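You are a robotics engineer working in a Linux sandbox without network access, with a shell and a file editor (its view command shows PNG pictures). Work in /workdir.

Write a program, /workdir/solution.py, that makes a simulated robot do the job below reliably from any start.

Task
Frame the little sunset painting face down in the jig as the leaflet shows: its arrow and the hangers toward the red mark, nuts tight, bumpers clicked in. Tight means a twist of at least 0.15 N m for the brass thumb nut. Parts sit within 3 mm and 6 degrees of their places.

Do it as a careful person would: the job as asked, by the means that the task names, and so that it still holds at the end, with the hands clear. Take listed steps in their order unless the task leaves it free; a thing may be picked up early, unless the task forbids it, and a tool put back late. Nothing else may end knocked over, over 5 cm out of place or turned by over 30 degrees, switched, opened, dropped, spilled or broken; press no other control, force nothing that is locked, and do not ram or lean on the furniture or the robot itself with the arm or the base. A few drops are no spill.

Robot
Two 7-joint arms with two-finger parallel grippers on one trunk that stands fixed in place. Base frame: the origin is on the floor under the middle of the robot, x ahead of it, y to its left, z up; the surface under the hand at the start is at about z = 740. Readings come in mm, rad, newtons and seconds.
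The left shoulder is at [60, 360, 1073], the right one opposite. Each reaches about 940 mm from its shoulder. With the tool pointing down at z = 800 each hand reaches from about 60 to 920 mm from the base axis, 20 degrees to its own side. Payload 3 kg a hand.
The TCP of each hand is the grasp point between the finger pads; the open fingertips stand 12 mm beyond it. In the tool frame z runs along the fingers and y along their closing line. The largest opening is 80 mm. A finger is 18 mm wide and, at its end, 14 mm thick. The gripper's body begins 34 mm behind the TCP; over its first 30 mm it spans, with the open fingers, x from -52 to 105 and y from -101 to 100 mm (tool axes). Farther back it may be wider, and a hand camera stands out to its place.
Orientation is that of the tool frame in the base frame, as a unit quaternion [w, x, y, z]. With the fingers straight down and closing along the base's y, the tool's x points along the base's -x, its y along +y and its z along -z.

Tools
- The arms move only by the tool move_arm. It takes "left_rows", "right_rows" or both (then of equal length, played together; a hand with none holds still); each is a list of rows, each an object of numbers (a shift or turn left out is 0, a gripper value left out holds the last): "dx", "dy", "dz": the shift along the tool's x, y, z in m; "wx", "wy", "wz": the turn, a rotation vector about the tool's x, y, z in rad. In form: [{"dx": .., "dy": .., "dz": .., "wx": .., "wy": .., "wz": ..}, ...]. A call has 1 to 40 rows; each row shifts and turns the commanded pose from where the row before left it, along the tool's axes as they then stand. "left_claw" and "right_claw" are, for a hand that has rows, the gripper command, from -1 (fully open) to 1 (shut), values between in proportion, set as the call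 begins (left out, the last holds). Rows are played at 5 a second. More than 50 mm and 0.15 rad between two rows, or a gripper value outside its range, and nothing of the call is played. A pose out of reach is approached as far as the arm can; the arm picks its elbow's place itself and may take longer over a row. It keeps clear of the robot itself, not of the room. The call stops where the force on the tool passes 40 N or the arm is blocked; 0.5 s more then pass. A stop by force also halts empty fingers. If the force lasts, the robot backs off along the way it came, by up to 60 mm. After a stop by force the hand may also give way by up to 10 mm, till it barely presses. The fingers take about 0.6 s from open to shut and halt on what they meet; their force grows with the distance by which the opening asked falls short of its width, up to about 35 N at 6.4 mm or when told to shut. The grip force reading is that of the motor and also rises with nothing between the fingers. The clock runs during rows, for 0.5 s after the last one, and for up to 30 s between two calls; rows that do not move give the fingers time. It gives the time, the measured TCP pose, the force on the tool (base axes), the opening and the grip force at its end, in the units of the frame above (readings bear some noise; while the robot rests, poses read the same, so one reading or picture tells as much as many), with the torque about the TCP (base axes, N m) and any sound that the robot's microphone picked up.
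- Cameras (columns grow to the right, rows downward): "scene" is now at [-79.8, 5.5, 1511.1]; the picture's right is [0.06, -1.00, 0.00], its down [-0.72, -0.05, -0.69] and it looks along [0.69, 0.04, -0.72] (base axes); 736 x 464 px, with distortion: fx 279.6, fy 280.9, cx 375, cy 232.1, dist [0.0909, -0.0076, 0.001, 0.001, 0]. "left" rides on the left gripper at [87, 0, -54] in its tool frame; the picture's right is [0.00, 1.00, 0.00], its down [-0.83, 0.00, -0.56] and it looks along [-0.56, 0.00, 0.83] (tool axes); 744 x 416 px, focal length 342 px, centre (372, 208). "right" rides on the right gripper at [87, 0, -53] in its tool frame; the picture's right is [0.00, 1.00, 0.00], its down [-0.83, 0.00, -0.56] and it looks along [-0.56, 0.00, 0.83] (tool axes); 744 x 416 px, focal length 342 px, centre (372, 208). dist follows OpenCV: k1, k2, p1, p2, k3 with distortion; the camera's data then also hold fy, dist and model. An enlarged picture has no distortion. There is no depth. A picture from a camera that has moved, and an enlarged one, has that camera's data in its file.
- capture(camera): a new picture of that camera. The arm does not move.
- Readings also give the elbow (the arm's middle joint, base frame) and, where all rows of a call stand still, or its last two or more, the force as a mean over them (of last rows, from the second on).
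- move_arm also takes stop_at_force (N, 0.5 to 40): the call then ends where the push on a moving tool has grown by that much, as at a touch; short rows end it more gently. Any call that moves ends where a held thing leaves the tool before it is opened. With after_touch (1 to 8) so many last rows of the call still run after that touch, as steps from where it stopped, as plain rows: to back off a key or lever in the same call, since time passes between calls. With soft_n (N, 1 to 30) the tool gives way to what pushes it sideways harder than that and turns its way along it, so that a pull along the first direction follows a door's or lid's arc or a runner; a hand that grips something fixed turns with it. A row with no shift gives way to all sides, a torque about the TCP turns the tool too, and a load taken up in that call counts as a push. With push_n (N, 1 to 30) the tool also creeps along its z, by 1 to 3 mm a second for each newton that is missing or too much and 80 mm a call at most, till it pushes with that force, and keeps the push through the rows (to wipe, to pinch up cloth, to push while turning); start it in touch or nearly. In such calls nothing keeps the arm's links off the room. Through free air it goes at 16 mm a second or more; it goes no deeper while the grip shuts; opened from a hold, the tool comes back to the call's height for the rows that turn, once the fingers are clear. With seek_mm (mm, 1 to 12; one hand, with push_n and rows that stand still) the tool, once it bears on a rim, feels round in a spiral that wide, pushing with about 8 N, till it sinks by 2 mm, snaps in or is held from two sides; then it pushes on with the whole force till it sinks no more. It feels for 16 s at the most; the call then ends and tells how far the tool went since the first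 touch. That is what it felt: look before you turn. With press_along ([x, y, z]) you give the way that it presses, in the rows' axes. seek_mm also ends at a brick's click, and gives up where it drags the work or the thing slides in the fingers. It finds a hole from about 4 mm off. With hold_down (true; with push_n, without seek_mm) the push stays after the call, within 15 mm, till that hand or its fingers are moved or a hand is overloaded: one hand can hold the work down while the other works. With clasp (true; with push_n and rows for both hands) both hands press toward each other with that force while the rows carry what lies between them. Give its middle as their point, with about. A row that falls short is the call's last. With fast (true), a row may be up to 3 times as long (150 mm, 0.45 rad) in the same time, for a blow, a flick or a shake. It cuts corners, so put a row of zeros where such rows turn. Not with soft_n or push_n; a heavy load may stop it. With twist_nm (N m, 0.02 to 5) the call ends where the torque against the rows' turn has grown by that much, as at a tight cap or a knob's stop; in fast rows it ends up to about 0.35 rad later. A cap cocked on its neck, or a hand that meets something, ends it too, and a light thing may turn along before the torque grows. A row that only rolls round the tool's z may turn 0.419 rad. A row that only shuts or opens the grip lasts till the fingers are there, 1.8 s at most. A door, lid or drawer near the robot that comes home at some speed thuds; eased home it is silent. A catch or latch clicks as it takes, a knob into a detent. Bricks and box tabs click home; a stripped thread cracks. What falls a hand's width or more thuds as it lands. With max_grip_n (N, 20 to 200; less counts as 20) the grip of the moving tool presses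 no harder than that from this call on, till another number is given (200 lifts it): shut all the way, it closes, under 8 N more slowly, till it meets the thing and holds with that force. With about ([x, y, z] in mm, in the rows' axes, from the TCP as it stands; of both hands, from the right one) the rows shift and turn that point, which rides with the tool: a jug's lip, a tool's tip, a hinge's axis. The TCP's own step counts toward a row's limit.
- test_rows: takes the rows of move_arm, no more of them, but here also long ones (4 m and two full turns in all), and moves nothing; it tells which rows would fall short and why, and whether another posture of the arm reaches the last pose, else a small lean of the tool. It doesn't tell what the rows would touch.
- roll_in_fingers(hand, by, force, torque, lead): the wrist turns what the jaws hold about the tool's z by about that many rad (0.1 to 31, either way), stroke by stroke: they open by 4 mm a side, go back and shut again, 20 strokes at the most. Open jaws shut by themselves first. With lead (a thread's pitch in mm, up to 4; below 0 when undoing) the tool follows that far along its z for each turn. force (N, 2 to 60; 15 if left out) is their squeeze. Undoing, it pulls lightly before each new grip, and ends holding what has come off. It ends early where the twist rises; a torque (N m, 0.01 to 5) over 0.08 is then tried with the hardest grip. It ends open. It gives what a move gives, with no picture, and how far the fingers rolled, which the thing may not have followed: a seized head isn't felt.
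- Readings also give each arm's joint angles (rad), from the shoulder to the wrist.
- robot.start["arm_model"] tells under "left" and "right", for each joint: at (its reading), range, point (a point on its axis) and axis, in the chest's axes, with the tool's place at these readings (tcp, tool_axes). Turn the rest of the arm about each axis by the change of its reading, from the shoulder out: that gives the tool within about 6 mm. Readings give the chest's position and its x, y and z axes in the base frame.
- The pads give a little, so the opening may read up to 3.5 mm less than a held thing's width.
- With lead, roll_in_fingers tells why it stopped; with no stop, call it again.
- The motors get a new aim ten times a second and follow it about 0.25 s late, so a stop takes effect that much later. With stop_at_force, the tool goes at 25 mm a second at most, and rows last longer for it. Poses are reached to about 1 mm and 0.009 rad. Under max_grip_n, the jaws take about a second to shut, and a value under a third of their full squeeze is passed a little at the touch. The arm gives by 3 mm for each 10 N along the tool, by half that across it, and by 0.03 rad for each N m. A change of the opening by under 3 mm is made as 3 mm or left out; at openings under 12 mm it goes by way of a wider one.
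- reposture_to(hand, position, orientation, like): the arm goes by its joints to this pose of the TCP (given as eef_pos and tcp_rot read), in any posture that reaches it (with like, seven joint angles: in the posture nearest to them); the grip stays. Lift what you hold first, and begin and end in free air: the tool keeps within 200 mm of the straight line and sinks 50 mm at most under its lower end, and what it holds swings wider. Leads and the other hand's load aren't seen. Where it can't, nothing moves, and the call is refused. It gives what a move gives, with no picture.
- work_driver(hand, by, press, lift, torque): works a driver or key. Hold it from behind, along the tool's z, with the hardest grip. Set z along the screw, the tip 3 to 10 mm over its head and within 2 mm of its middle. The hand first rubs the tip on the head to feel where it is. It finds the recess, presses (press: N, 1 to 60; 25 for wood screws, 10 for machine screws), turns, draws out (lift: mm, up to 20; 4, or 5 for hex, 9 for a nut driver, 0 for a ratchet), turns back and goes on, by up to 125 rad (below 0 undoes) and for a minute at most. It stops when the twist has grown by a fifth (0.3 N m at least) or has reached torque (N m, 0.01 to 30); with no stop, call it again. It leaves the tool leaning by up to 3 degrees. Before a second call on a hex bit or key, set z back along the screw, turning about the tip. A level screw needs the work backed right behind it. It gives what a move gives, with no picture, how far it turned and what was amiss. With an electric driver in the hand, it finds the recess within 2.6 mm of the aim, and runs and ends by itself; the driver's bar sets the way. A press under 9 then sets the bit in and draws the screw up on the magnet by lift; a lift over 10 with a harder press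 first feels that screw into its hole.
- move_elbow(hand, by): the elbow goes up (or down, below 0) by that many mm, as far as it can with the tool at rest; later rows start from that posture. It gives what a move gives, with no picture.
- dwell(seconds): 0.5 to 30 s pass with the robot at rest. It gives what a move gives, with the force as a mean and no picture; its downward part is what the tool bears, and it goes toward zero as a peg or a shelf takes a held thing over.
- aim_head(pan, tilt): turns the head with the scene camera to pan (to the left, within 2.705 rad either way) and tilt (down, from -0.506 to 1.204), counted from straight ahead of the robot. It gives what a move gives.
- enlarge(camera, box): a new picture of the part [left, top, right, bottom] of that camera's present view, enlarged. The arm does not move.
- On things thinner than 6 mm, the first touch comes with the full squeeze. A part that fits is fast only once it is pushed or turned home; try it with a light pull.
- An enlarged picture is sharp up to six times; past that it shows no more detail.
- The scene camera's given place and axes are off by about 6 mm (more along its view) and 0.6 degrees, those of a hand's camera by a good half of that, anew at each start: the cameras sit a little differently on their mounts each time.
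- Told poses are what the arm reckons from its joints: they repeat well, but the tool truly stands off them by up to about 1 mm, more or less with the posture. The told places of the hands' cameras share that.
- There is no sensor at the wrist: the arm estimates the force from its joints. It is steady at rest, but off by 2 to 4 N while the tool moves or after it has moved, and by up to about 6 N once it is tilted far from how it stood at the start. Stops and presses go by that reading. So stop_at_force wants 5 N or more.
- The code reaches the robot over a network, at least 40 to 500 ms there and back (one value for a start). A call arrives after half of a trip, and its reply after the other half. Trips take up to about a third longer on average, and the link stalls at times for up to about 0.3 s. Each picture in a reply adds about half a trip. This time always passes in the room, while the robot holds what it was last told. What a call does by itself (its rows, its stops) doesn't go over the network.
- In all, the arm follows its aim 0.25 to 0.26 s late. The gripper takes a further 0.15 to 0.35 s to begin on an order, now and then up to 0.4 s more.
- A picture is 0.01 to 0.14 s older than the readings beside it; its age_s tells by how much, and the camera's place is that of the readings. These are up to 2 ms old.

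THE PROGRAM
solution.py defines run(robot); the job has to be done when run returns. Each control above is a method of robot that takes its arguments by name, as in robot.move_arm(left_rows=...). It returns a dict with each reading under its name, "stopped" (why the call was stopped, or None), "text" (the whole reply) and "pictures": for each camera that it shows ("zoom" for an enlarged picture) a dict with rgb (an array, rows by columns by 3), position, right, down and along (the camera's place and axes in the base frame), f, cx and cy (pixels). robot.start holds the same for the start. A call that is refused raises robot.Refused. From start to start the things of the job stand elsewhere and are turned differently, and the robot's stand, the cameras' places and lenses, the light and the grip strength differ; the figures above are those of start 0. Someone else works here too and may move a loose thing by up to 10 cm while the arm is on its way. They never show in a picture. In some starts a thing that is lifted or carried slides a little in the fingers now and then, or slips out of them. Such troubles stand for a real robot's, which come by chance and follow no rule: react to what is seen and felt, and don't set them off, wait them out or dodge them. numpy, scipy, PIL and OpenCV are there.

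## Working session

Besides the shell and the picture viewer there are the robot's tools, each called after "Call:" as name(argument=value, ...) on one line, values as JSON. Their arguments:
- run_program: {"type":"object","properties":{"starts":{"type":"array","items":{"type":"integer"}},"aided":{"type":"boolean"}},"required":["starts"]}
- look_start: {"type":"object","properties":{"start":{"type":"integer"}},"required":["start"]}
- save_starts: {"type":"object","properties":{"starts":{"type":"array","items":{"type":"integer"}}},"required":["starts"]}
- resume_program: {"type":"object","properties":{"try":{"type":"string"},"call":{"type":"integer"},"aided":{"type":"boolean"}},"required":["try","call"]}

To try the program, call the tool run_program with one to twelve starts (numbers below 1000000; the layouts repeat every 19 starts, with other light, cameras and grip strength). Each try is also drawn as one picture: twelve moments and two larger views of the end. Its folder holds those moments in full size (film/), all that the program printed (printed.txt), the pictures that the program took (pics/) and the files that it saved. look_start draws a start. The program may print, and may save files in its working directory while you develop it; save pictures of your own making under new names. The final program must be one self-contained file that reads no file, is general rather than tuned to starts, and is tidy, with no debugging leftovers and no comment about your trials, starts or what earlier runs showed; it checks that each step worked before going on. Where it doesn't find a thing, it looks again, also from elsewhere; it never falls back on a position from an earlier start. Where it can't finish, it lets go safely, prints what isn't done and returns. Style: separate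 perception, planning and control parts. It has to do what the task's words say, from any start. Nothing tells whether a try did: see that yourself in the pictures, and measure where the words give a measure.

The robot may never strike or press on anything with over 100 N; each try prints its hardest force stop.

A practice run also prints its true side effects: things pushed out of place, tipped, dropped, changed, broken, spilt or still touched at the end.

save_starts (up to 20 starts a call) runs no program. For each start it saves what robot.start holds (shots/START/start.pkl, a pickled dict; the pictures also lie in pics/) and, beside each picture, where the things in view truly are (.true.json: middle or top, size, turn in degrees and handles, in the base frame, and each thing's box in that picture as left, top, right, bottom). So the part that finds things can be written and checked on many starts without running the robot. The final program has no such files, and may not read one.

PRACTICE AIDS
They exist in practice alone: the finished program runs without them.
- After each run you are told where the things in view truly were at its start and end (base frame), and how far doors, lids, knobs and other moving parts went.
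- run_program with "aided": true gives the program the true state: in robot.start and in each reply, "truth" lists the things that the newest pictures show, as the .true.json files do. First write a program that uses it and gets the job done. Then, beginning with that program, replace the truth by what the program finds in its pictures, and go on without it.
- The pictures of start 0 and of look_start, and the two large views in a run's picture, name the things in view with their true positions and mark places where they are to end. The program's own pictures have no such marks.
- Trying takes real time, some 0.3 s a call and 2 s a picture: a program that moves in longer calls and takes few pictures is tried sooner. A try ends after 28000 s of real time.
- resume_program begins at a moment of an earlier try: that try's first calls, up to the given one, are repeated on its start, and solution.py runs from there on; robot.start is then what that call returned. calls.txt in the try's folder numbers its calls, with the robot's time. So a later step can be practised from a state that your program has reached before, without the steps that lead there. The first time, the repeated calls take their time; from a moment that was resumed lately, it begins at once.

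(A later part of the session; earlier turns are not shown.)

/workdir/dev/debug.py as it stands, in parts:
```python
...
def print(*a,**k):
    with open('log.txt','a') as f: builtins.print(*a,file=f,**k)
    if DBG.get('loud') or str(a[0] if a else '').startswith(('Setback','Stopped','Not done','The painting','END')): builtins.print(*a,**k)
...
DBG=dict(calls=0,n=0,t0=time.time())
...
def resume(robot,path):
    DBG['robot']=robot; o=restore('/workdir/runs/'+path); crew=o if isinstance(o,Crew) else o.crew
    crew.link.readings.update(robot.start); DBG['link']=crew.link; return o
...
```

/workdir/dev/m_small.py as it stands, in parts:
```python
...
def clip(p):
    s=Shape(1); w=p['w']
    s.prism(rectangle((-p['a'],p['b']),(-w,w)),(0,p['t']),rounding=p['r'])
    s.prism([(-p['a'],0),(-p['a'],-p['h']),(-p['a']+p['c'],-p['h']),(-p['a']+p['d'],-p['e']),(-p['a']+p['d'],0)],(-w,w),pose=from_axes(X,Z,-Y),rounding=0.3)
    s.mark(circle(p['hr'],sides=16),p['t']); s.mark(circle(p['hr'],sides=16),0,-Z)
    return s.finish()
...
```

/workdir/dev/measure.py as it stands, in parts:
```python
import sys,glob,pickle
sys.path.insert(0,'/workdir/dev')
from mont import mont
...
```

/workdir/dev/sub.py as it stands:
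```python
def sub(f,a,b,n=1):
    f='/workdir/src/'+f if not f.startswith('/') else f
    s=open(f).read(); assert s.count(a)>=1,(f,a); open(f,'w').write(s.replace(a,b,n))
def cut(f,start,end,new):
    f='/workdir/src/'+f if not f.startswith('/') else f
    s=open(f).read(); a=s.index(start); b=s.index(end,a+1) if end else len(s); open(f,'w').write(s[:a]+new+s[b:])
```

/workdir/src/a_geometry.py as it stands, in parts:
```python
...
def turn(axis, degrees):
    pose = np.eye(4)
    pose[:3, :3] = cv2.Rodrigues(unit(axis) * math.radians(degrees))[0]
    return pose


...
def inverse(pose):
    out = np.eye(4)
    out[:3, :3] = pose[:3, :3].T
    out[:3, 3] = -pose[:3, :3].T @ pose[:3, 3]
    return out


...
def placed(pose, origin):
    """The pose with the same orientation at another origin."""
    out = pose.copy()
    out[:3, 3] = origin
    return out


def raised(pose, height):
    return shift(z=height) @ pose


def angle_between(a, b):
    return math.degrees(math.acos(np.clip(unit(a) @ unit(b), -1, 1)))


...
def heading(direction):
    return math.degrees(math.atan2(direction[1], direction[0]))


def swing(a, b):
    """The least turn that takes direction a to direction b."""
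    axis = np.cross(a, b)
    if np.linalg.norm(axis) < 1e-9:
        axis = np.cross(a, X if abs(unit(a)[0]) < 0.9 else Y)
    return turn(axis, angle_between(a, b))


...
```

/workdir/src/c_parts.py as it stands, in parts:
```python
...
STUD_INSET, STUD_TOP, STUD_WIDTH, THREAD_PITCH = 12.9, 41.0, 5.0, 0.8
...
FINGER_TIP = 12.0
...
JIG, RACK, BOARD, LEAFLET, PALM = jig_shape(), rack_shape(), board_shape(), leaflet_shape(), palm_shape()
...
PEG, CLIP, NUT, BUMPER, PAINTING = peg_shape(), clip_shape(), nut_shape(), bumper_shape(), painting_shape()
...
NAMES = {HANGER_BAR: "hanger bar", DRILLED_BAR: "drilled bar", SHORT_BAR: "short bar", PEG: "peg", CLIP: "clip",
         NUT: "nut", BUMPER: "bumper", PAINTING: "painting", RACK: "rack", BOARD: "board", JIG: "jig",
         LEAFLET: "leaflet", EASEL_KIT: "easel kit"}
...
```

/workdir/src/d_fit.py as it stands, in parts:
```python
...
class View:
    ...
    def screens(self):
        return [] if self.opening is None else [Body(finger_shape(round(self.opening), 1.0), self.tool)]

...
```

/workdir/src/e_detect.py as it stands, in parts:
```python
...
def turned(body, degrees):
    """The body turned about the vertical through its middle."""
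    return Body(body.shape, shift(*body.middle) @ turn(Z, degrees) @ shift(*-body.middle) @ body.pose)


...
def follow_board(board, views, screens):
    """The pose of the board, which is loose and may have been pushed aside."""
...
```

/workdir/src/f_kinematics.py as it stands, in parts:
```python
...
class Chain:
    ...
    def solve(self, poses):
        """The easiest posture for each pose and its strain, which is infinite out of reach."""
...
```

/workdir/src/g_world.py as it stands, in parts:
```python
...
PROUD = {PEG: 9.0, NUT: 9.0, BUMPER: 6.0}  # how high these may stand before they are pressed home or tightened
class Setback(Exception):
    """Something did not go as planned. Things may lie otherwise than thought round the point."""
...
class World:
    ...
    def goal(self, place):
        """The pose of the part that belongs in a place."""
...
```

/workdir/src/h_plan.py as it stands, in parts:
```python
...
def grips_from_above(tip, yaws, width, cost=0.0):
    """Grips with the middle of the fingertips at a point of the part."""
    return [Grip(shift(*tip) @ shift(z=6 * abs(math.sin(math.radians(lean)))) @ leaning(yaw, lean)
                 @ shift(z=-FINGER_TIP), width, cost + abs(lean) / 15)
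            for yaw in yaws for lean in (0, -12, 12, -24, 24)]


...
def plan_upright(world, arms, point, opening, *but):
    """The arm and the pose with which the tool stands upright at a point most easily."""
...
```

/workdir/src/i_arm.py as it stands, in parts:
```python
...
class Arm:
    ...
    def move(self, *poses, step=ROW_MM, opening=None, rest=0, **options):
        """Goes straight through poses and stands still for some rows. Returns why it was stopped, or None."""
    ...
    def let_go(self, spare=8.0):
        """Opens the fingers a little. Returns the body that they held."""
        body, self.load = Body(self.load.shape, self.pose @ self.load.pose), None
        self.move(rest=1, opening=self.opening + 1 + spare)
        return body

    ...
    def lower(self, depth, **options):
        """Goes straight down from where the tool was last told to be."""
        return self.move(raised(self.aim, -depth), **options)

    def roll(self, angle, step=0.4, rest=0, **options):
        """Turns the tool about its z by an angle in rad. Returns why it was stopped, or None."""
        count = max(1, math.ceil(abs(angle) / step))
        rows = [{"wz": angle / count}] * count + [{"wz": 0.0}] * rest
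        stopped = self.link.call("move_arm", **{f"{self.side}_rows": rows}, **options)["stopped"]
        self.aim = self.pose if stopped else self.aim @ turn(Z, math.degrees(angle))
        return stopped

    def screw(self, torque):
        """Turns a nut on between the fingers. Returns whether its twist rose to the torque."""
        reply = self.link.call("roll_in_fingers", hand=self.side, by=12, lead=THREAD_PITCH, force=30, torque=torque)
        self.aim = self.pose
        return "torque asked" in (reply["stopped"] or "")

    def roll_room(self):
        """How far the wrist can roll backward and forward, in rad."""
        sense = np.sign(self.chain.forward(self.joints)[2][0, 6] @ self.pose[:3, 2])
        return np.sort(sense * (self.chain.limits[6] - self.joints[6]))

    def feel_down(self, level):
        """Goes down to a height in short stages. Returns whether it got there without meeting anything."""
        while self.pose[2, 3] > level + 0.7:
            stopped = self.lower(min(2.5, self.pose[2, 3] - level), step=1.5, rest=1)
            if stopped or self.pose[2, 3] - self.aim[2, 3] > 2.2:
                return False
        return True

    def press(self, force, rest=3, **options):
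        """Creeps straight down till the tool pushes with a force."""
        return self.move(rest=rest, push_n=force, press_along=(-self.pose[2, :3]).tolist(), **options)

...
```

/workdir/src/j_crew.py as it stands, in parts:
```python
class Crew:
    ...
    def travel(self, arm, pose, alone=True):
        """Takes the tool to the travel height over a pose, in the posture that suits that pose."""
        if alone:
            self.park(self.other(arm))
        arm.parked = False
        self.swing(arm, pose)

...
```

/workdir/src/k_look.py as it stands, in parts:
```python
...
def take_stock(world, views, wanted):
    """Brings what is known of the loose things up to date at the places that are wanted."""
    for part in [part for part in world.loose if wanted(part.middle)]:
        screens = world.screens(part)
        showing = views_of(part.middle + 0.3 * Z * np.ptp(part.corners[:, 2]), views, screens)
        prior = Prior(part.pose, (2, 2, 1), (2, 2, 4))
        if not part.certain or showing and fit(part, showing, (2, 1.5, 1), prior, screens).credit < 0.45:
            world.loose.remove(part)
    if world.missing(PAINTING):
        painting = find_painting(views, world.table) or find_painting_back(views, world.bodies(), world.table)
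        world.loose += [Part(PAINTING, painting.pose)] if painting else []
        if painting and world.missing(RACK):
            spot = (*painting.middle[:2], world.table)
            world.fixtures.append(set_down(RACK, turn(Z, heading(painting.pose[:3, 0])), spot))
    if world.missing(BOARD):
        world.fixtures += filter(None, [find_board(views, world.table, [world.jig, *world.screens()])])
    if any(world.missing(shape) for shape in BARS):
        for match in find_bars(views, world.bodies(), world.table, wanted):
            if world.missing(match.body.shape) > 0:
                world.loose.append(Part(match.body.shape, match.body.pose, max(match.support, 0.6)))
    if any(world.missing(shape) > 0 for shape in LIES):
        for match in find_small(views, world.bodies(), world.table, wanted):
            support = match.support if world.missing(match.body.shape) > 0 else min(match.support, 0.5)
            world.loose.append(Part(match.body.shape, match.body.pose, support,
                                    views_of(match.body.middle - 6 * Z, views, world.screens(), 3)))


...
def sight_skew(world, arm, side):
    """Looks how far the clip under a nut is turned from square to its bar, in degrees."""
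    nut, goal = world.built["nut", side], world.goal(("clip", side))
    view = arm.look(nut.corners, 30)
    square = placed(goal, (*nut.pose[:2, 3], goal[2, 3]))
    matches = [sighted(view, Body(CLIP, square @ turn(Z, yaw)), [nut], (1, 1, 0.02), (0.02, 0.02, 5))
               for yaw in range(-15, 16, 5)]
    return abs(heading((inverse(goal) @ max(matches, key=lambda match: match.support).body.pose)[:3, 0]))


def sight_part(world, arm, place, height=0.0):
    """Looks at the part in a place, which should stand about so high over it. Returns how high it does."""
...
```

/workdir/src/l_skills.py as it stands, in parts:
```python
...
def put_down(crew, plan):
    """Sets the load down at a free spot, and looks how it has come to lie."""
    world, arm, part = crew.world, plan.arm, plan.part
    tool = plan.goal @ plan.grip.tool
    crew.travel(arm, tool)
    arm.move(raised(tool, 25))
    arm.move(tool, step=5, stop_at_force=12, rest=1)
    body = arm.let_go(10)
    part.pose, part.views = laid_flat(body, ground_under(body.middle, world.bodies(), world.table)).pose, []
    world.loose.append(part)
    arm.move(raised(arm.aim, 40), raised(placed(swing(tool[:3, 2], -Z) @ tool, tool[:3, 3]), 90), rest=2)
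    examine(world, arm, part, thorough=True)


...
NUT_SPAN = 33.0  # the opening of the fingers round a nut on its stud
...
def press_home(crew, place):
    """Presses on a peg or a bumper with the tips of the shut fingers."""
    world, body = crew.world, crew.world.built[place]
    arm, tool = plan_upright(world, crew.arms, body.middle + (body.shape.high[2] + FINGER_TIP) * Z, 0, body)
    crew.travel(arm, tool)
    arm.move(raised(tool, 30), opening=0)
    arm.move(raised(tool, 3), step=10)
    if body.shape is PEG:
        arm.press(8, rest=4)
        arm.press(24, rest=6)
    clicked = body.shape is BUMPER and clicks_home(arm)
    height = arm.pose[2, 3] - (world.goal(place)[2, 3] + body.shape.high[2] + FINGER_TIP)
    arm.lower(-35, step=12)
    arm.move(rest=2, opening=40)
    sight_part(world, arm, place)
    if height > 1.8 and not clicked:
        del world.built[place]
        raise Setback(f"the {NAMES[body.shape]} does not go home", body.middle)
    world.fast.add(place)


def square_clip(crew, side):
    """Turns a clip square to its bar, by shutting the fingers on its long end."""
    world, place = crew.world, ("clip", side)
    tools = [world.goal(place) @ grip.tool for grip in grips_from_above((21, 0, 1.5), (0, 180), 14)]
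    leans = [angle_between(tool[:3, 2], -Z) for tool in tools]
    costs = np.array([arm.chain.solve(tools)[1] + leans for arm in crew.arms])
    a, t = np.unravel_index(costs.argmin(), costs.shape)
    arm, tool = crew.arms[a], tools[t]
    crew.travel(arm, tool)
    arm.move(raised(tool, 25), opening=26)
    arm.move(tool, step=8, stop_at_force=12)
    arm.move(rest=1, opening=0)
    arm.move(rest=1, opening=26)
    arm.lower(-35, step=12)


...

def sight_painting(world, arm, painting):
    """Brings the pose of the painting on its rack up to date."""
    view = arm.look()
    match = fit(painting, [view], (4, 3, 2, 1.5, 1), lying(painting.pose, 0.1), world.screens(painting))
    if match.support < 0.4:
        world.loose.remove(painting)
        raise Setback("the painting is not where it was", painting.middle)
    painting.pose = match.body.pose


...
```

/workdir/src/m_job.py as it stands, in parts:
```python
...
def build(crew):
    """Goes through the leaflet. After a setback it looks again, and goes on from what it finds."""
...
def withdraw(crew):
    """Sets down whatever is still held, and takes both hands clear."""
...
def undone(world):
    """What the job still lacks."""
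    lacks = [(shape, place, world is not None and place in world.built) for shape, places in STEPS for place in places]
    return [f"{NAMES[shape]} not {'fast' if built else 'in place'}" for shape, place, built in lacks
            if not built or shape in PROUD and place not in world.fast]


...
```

View /tmp/a.png

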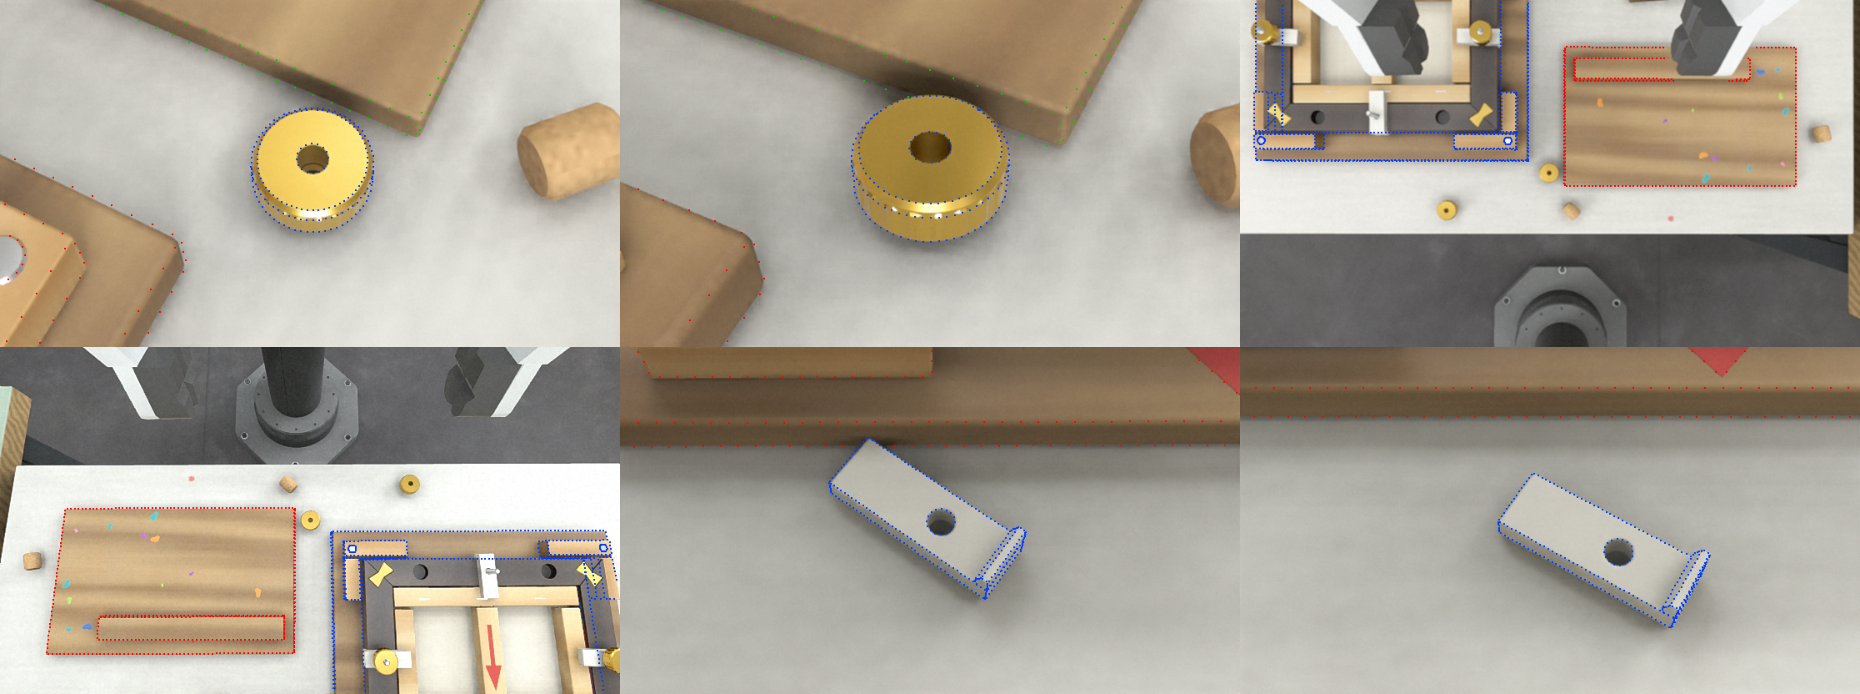

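```bash
cd /workdir && cat > /tmp/e2.py <<'E'
import sys; sys.path.insert(0,'/workdir/dev')
from sub import sub,cut
sub('k_look.py','''    """Brings what is known of the loose things up to date at the places that are wanted."""
''','''    """Brings what is known of the loose things up to date at the places that are wanted."""
    for board in [body for body in world.fixtures if body.shape is BOARD and views]:
        board.pose = follow_board(board, views, world.screens())
''')
sub('k_look.py','''    """Looks how far the clip under a nut is turned from square to its bar, in degrees."""''',
'''    """Looks how far the clip under a nut is turned from square to its bar, in degrees counter-clockwise."""''')
sub('k_look.py','''    return abs(heading((inverse(goal) @ max(matches, key=lambda match: match.support).body.pose)[:3, 0]))''',
'''    return heading((inverse(goal) @ max(matches, key=lambda match: match.support).body.pose)[:3, 0])''')
sub('l_skills.py','''    arm.move(tool, step=5, stop_at_force=12, rest=1)
    body = arm.let_go(10)''','''    if not arm.move(raised(tool, 6), step=5, stop_at_force=12):
        arm.move(tool, step=1.5, stop_at_force=12, rest=1)
    body = arm.let_go(10)''')
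sub('l_skills.py','''    arm.move(raised(tool, 3), step=10)
    if body.shape is PEG:
        arm.press(8, rest=4)
        arm.press(24, rest=6)
''','''    arm.move(raised(tool, 8), step=10, rest=1)
    arm.feel_down(tool[2, 3] - 4)
    if body.shape is PEG:
        arm.press(16, rest=4)
        arm.press(24, rest=6)
''')
cut('l_skills.py','def square_clip(','def sight_painting(','''def square_clip(crew, side, lead):
    """Turns a clip square to its bar, or past that by some degrees, by shutting the fingers on its long end."""
    pose = crew.world.goal(("clip", side)) @ turn(Z, lead)
    tools = [pose @ grip.tool for grip in grips_from_above((21, 0, 1.5), (0, 180), 14)]
    leans = [angle_between(tool[:3, 2], -Z) for tool in tools]
    costs = np.array([arm.chain.solve(tools)[1] + leans for arm in crew.arms])
    a, t = np.unravel_index(costs.argmin(), costs.shape)
    arm, tool = crew.arms[a], tools[t]
    crew.travel(arm, tool)
    arm.move(raised(tool, 25), opening=26)
    arm.move(tool, step=8, stop_at_force=12)
    arm.move(rest=1, opening=0)
    arm.move(rest=1, opening=26)
    arm.lower(-35, step=12)


def straddle_nut(arm, seat_point, height):
    """Brings the open fingers round a nut that stands so high on its stud."""
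    plumb = swing(arm.aim[:3, 2], -Z) @ arm.aim
    arm.move(placed(plumb, seat_point + max(height, 0.5) * Z), step=12, opening=NUT_SPAN)


def turn_nut(arm, seat_point, height, angle, **options):
    """Gives a nut one stroke of the wrist. Returns why that was stopped, or None."""
    straddle_nut(arm, seat_point, height)
    arm.move(rest=1, opening=0)
    if abs(arm.opening - 20) > 3:
        arm.move(rest=1, opening=NUT_SPAN)
        raise Setback("the fingers missed the nut", seat_point)
    stopped = arm.roll(angle, **options)
    arm.move(rest=1, opening=NUT_SPAN)
    return stopped


def run_down(arm, seat_point, height):
    """Screws a nut down from a height. Returns whether it came to hold well over the twist asked for."""
    stroke = 5.2
    for _ in range(math.ceil(max(height, 0) / 0.65) + 2):
        arm.roll(arm.roll_room()[0] + 0.35)
        if turn_nut(arm, seat_point, height, stroke, twist_nm=0.35):
            break
        height -= THREAD_PITCH * stroke / (2 * math.pi)
    arm.roll(arm.roll_room().mean())
    for torque in (0.3, 0.3, 0.3, 0.25, 0.2):
        straddle_nut(arm, seat_point, height)
        height -= 1.5
        if arm.screw(torque):
            return True
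    return False


def slacken(arm, seat_point):
    """Undoes a nut by half a turn, which frees its clip."""
    arm.roll(arm.roll_room().mean() + math.pi / 2)
    turn_nut(arm, seat_point, 0.0, -math.pi, step=0.2, rest=1)
    arm.lower(-35, step=12)


def tighten(crew, place):
    """Tightens a nut, with its clip square to the bar. A clip that turns along is set against that turn first."""
    world, side, grip = crew.world, place[1], (3.5 + FINGER_TIP) * Z
    arm, tool = plan_upright(world, crew.arms, world.built[place].pose[:3, 3] + grip, NUT_SPAN, world.built[place])

    def inspect(height):
        """How high the nut stands, and how far its clip is turned."""
        crew.travel(arm, tool)
        arm.move(raised(tool, 35), opening=NUT_SPAN, rest=2)
        return sight_part(world, arm, place, height), sight_skew(world, arm, side)

    height, skew = inspect(world.built[place].pose[2, 3] - world.goal(place)[2, 3] - 2)
    for tolerance in (4, 4, 4.5, 5, 5.5):
        if abs(skew) > 3:
            clamped = height < 1.2
            if clamped:
                slacken(arm, world.goal(place)[:3, 3] + grip)
            square_clip(crew, side, 2.5 * (clamped and skew < 0))
            height, skew = inspect(height - 2)
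        tight = run_down(arm, world.goal(place)[:3, 3] + grip, height)
        arm.lower(-35, step=12, opening=NUT_SPAN)
        height, skew = inspect(-1)
        if abs(skew) < tolerance:
            break
    else:
        raise Setback("the clip is not square yet")
    if height > 2.2 or not tight:
        raise Setback("the nut is not tight yet")
    world.fast.add(place)


''')
sub('m_job.py','''    return [f"{NAMES[shape]} not {'fast' if built else 'in place'}" for shape, place, built in lacks
            if not built or shape in PROUD and place not in world.fast]''','''    counts = collections.Counter(f"{NAMES[shape]} not {'fast' if built else 'in place'}"
                                 for shape, place, built in lacks
                                 if not built or shape in PROUD and place not in world.fast)
    return [f"{lack} ({count})" for lack, count in counts.items()]''')
E
python3 /tmp/e2.py; grep -n "def heading" -A4 src/a_geometry.py; cat dev/x14.py dev/x18.py; cat dev/build.sh; grep -c "painting slipped\|missed the painting" runs/*/log.txt | grep -v ":0"
```

```text
101:def heading(direction):
102-    return math.degrees(math.atan2(direction[1], direction[0]))
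103-
104-
105-def swing(a, b):
def run(robot):
    crew=resume(robot,'039_start47/ck_nuts.pkl')
    try: build(crew)
    except (Stuck,Setback) as e: print('Stopped',e)
    withdraw(crew); print('END',undone(crew.world))
def run(robot):
    crew=resume(robot,'045_start133/ck_pegs.pkl'); w=crew.world
    _lw=Arm.lower
    def lw(s,depth,**k):
        if depth==-120 and not DBG.get('dropped'):
            DBG['dropped']=1; _lw(s,-70,step=20); L,s.load=s.load,None; s.move(rest=3,opening=80); _lw(s,-50,step=20); s.move(s.aim@shift(z=-60)); s.load=L
            return s.move(rest=2,opening=0)
        return _lw(s,depth,**k)
    Arm.lower=lw
    _adv=globals()['advance']
    def adv(crew):
        return ('painting',0) not in crew.world.built and _adv(crew)
    globals()['advance']=adv
    globals()['search']=lambda *a: False
    DBG['maxsb']=4
    try: build(crew)
    except (Stuck,Setback) as e: print('Stopped',e)
    withdraw(crew); print('END',len(crew.world.built))
#!/bin/bash
# build.sh [extra files]: concatenates src parts (+ dev extras) into solution.py
cd /workdir; cat src/[a-z]_*.py "$@" > solution.py; python3 -c "import ast;ast.parse(open('solution.py').read())"; wc -l solution.py
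runs/049_start133/log.txt:1
runs/050_start133/log.txt:1
```

```bash
cd /workdir && cat runs/03[2-9]*/printed.txt runs/04[1-5]*/printed.txt runs/051*/printed.txt | grep "^Setback" | sort | uniq -c | sort -rn | head -40; grep -l "slipped" runs/*/printed.txt | while read f; do echo $f $(grep slipped $f | awk '{print $3,$4}' | tr '\n' ','); done
```

```text
     26 Setback: neither hand gets at the clip.
     12 Setback: the clip is not square yet.
     12 Setback: the bumper is not where it was.
     11 Setback: the right arm does not get where it should.
     11 Setback: the peg does not go into its place.
     11 Setback: the nut is not in its place.
     11 Setback: neither hand gets at the hanger bar.
     10 Setback: the short bar is not where it was.
      9 Setback: the nut is not where it was.
      8 Setback: the nut slipped out of the fingers.
      8 Setback: something is in the way of the nut.
      7 Setback: the clip is not where it was.
      6 Setback: the short bar slipped out of the fingers.
      6 Setback: the hanger bar slipped out of the fingers.
      5 Setback: the peg slipped out of the fingers.
      5 Setback: the peg is not in its place.
      5 Setback: the peg does not go home.
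      5 Setback: the hanger bar does not go down into the jig.
      5 Setback: the clip slipped out of the fingers.
      5 Setback: neither hand gets at the drilled bar.
      4 Setback: the hanger bar is not where it was.
      4 Setback: the fingers missed the clip.
      4 Setback: the drilled bar slipped out of the fingers.
      3 Setback: the peg is not where it was.
      3 Setback: the nut is not tight yet.
      3 Setback: the drilled bar is not where it was.
      2 Setback: the painting is not in its place.
      2 Setback: the drilled bar does not go down into the jig.
      1 Setback: the peg sits askew in the fingers.
      1 Setback: the hanger bar is not in its place.
      1 Setback: the drilled bar is not in its place.
      1 Setback: the clip is not in its place.
      1 Setback: the clip does not go into its place.
      1 Setback: the bumper slipped out of the fingers.
      1 Setback: something is in the way of the peg.
      1 Setback: something is in the way of the clip.
      1 Setback: something is in the way of the bumper.
runs/035_start15/printed.txt short bar,peg slipped,
runs/035_start16/printed.txt hanger bar,hanger bar,
runs/035_start2/printed.txt short bar,
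runs/036_start21/printed.txt peg slipped,
runs/036_start27/printed.txt drilled bar,
runs/036_start32/printed.txt hanger bar,short bar,nut slipped,
runs/039_start47/printed.txt clip slipped,nut slipped,nut slipped,
runs/042_start42/printed.txt clip slipped,clip slipped,
runs/042_start43/printed.txt peg slipped,
runs/042_start46/printed.txt drilled bar,
runs/043_start50/printed.txt clip slipped,
runs/044_start122/printed.txt hanger bar,
runs/044_start125/printed.txt nut slipped,nut slipped,nut slipped,
runs/044_start130/printed.txt hanger bar,
runs/045_start132/printed.txt hanger bar,nut slipped,
runs/045_start135/printed.txt short bar,short bar,
runs/045_start139/printed.txt nut slipped,
runs/049_start133/printed.txt painting slipped,
runs/050_start133/printed.txt painting slipped,
runs/051_start144/printed.txt bumper slipped,
runs/051_start149/printed.txt short bar,peg slipped,
runs/051_start151/printed.txt drilled bar,peg slipped,
runs/051_start152/printed.txt drilled bar,clip slipped,
```

```bash
cd /workdir && cat > dev/x19.py <<'E'
def run(robot):
    crew=resume(robot,'051_start148/ck_sb2.pkl')
    DBG['loud']=0
    try: build(crew)
    except (Stuck,Setback) as e: print('Stopped',e)
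    withdraw(crew); print('END',undone(crew.world))
E
dev/build.sh dev/debug.py dev/x19.py; python3 dev/lint.py
```

```text
3145 solution.py
undefined []
unused member Arm ROW_MM
unused global io
unused global os
unused global glob
unused global ps
unused member _P persistent_id
unused member _U persistent_load
long fit 35
unused local persistent_id {'s'}
unused local persistent_load {'s'}
unread attr __getstate__ 3050
unread attr __setstate__ 3050
lines 3146 over120 [3036, 3048, 3049, 3054, 3063, 3075, 3083, 3087, 3090, 3091, 3093, 3108, 3124, 3125, 3126, 3134]
3 blanks []
```

Call:
resume_program(try="051_start148", call=885)

```text
start 148: the program ran to its end; ended at 2036 s after 153 calls; force stops 0; side effects: none; picture: runs/052_start148/film.png
truly, at the start (base frame, mm): hanger frame bar middle [499.0, 384.0, 760.0], turned 6.0 degrees; drilled frame bar middle [605.0, 251.0, 760.0], turned -170.0 degrees; short frame bar middle [569.0, 322.0, 760.0], turned 0.0 degrees; short frame bar middle [545.0, 460.0, 760.0], turned -3.0 degrees; yellow bow-tie peg middle [350.0, -6.0, 746.0], turned 69.0 degrees; white canvas clip middle [577.0, -132.0, 743.0], turned -171.0 degrees; yellow bow-tie peg middle [347.0, -90.0, 746.0], turned -145.0 degrees; white canvas clip middle [394.0, 44.0, 743.0], turned 10.0 degrees; yellow bow-tie peg middle [534.0, -155.0, 746.0], turned -173.0 degrees; white canvas clip middle [576.0, 79.0, 755.0], turned 100.0 degrees; yellow bow-tie peg middle [351.0, -416.0, 746.0], turned 87.0 degrees; white canvas clip middle [392.0, -421.0, 743.0], turned -151.0 degrees; little sunset painting middle [710.0, -235.0, 780.0], turned -105.0 degrees; brass thumb nut middle [374.0, 110.0, 745.0], turned -18.0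 degrees; brass thumb nut middle [437.0, -151.0, 753.0], turned -77.0 degrees; brass thumb nut middle [697.0, -10.0, 745.0], turned -26.0 degrees
truly, at the end (base frame, mm): hanger frame bar middle [600.0, 55.0, 772.0], turned 90.0 degrees; drilled frame bar middle [452.0, 55.0, 772.0], turned -90.0 degrees; short frame bar middle [526.0, 155.0, 772.0], turned 180.0 degrees; short frame bar middle [526.0, -45.0, 772.0], turned 0.0 degrees; yellow bow-tie peg middle [451.0, 155.0, 766.0], turned 46.0 degrees; white canvas clip middle [599.0, 55.0, 773.0], turned 90.0 degrees; white canvas clip middle [526.0, 154.0, 773.0], turned -180.0 degrees; yellow bow-tie peg middle [450.0, -46.0, 766.0], turned -44.0 degrees; white canvas clip middle [452.0, 55.0, 773.0], turned -89.0 degrees; yellow bow-tie peg middle [600.0, -45.0, 766.0], turned 45.0 degrees; white canvas clip middle [525.0, -44.0, 773.0], turned 1.0 degrees; little sunset painting middle [526.0, 55.0, 765.0], turned 90.0 degrees; brass thumb nut middle [449.0, 55.0, 784.0], turned -49.0 degrees; brass thumb nut middle [526.0, 158.0, 784.0], turned -154.0 degrees; brass thumb nut middle [603.0, 55.0, 784.0], turned -111.0 degrees; brass thumb nut middle [526.0, -48.0, 784.0], turned -30.0 degrees
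END []
```

```bash
cd /workdir && grep -v "^  d[0-9]" runs/052_start148/log.txt | head -60
```

```text
  height ('nut', 2) 0.26
  skew 2 -5.23
  height ('nut', 2) 0.66
  skew 2 2.02
STOP[916] roll_in_fingers the twist at the wrist rose to the torque asked for
  screw 0.3 True
  height ('nut', 2) 0.4
  skew 2 1.69
CHECKPOINT nuts call 922 t=1815.5 real=2108
[922 d211] bumper [ 615. -360.  747.] right lean 46 w14 -> (array([ 595., -350.,  751.]), 12)
  closed take 12.7
[941 d215] bumper [ 598. -351.  749.] right lean 0 w14 -> ('bumper', 0)
  closed take 12.7
  feel enter True -0.35 0.2
  feel enter True -0.05 0.1
HEARD[965] snap
  press clicks_home 14 13.5 787.67 
  height ('bumper', 0) 1.7
[969 d224] bumper [ 494. -162.  755.] left lean 46 w17 -> (array([ 575., -222.,  750.]), 0)
  closed take 16.0
[988 d228] bumper [ 577. -216.  747.] left lean 46 w14 -> (array([ 575., -222.,  751.]), 12)
  closed take 12.7
[1006 d232] bumper [ 577. -219.  749.] right lean 0 w14 -> ('bumper', 1)
  closed take 12.3
  feel enter True -0.51 -1.3
  feel enter True -0.01 -1.5
  press clicks_home 14 14.1 788.7 
HEARD[1032] snap
  press clicks_home 21 20.7 787.8 
  height ('bumper', 1) 1.06
END []
```

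```bash
cd /workdir && cp -r src old/src_052 && dev/build.sh dev/debug.py && df -h /workdir | tail -1
```

```text
3139 solution.py
/dev/vda        252G   13G   69G  16% /
```

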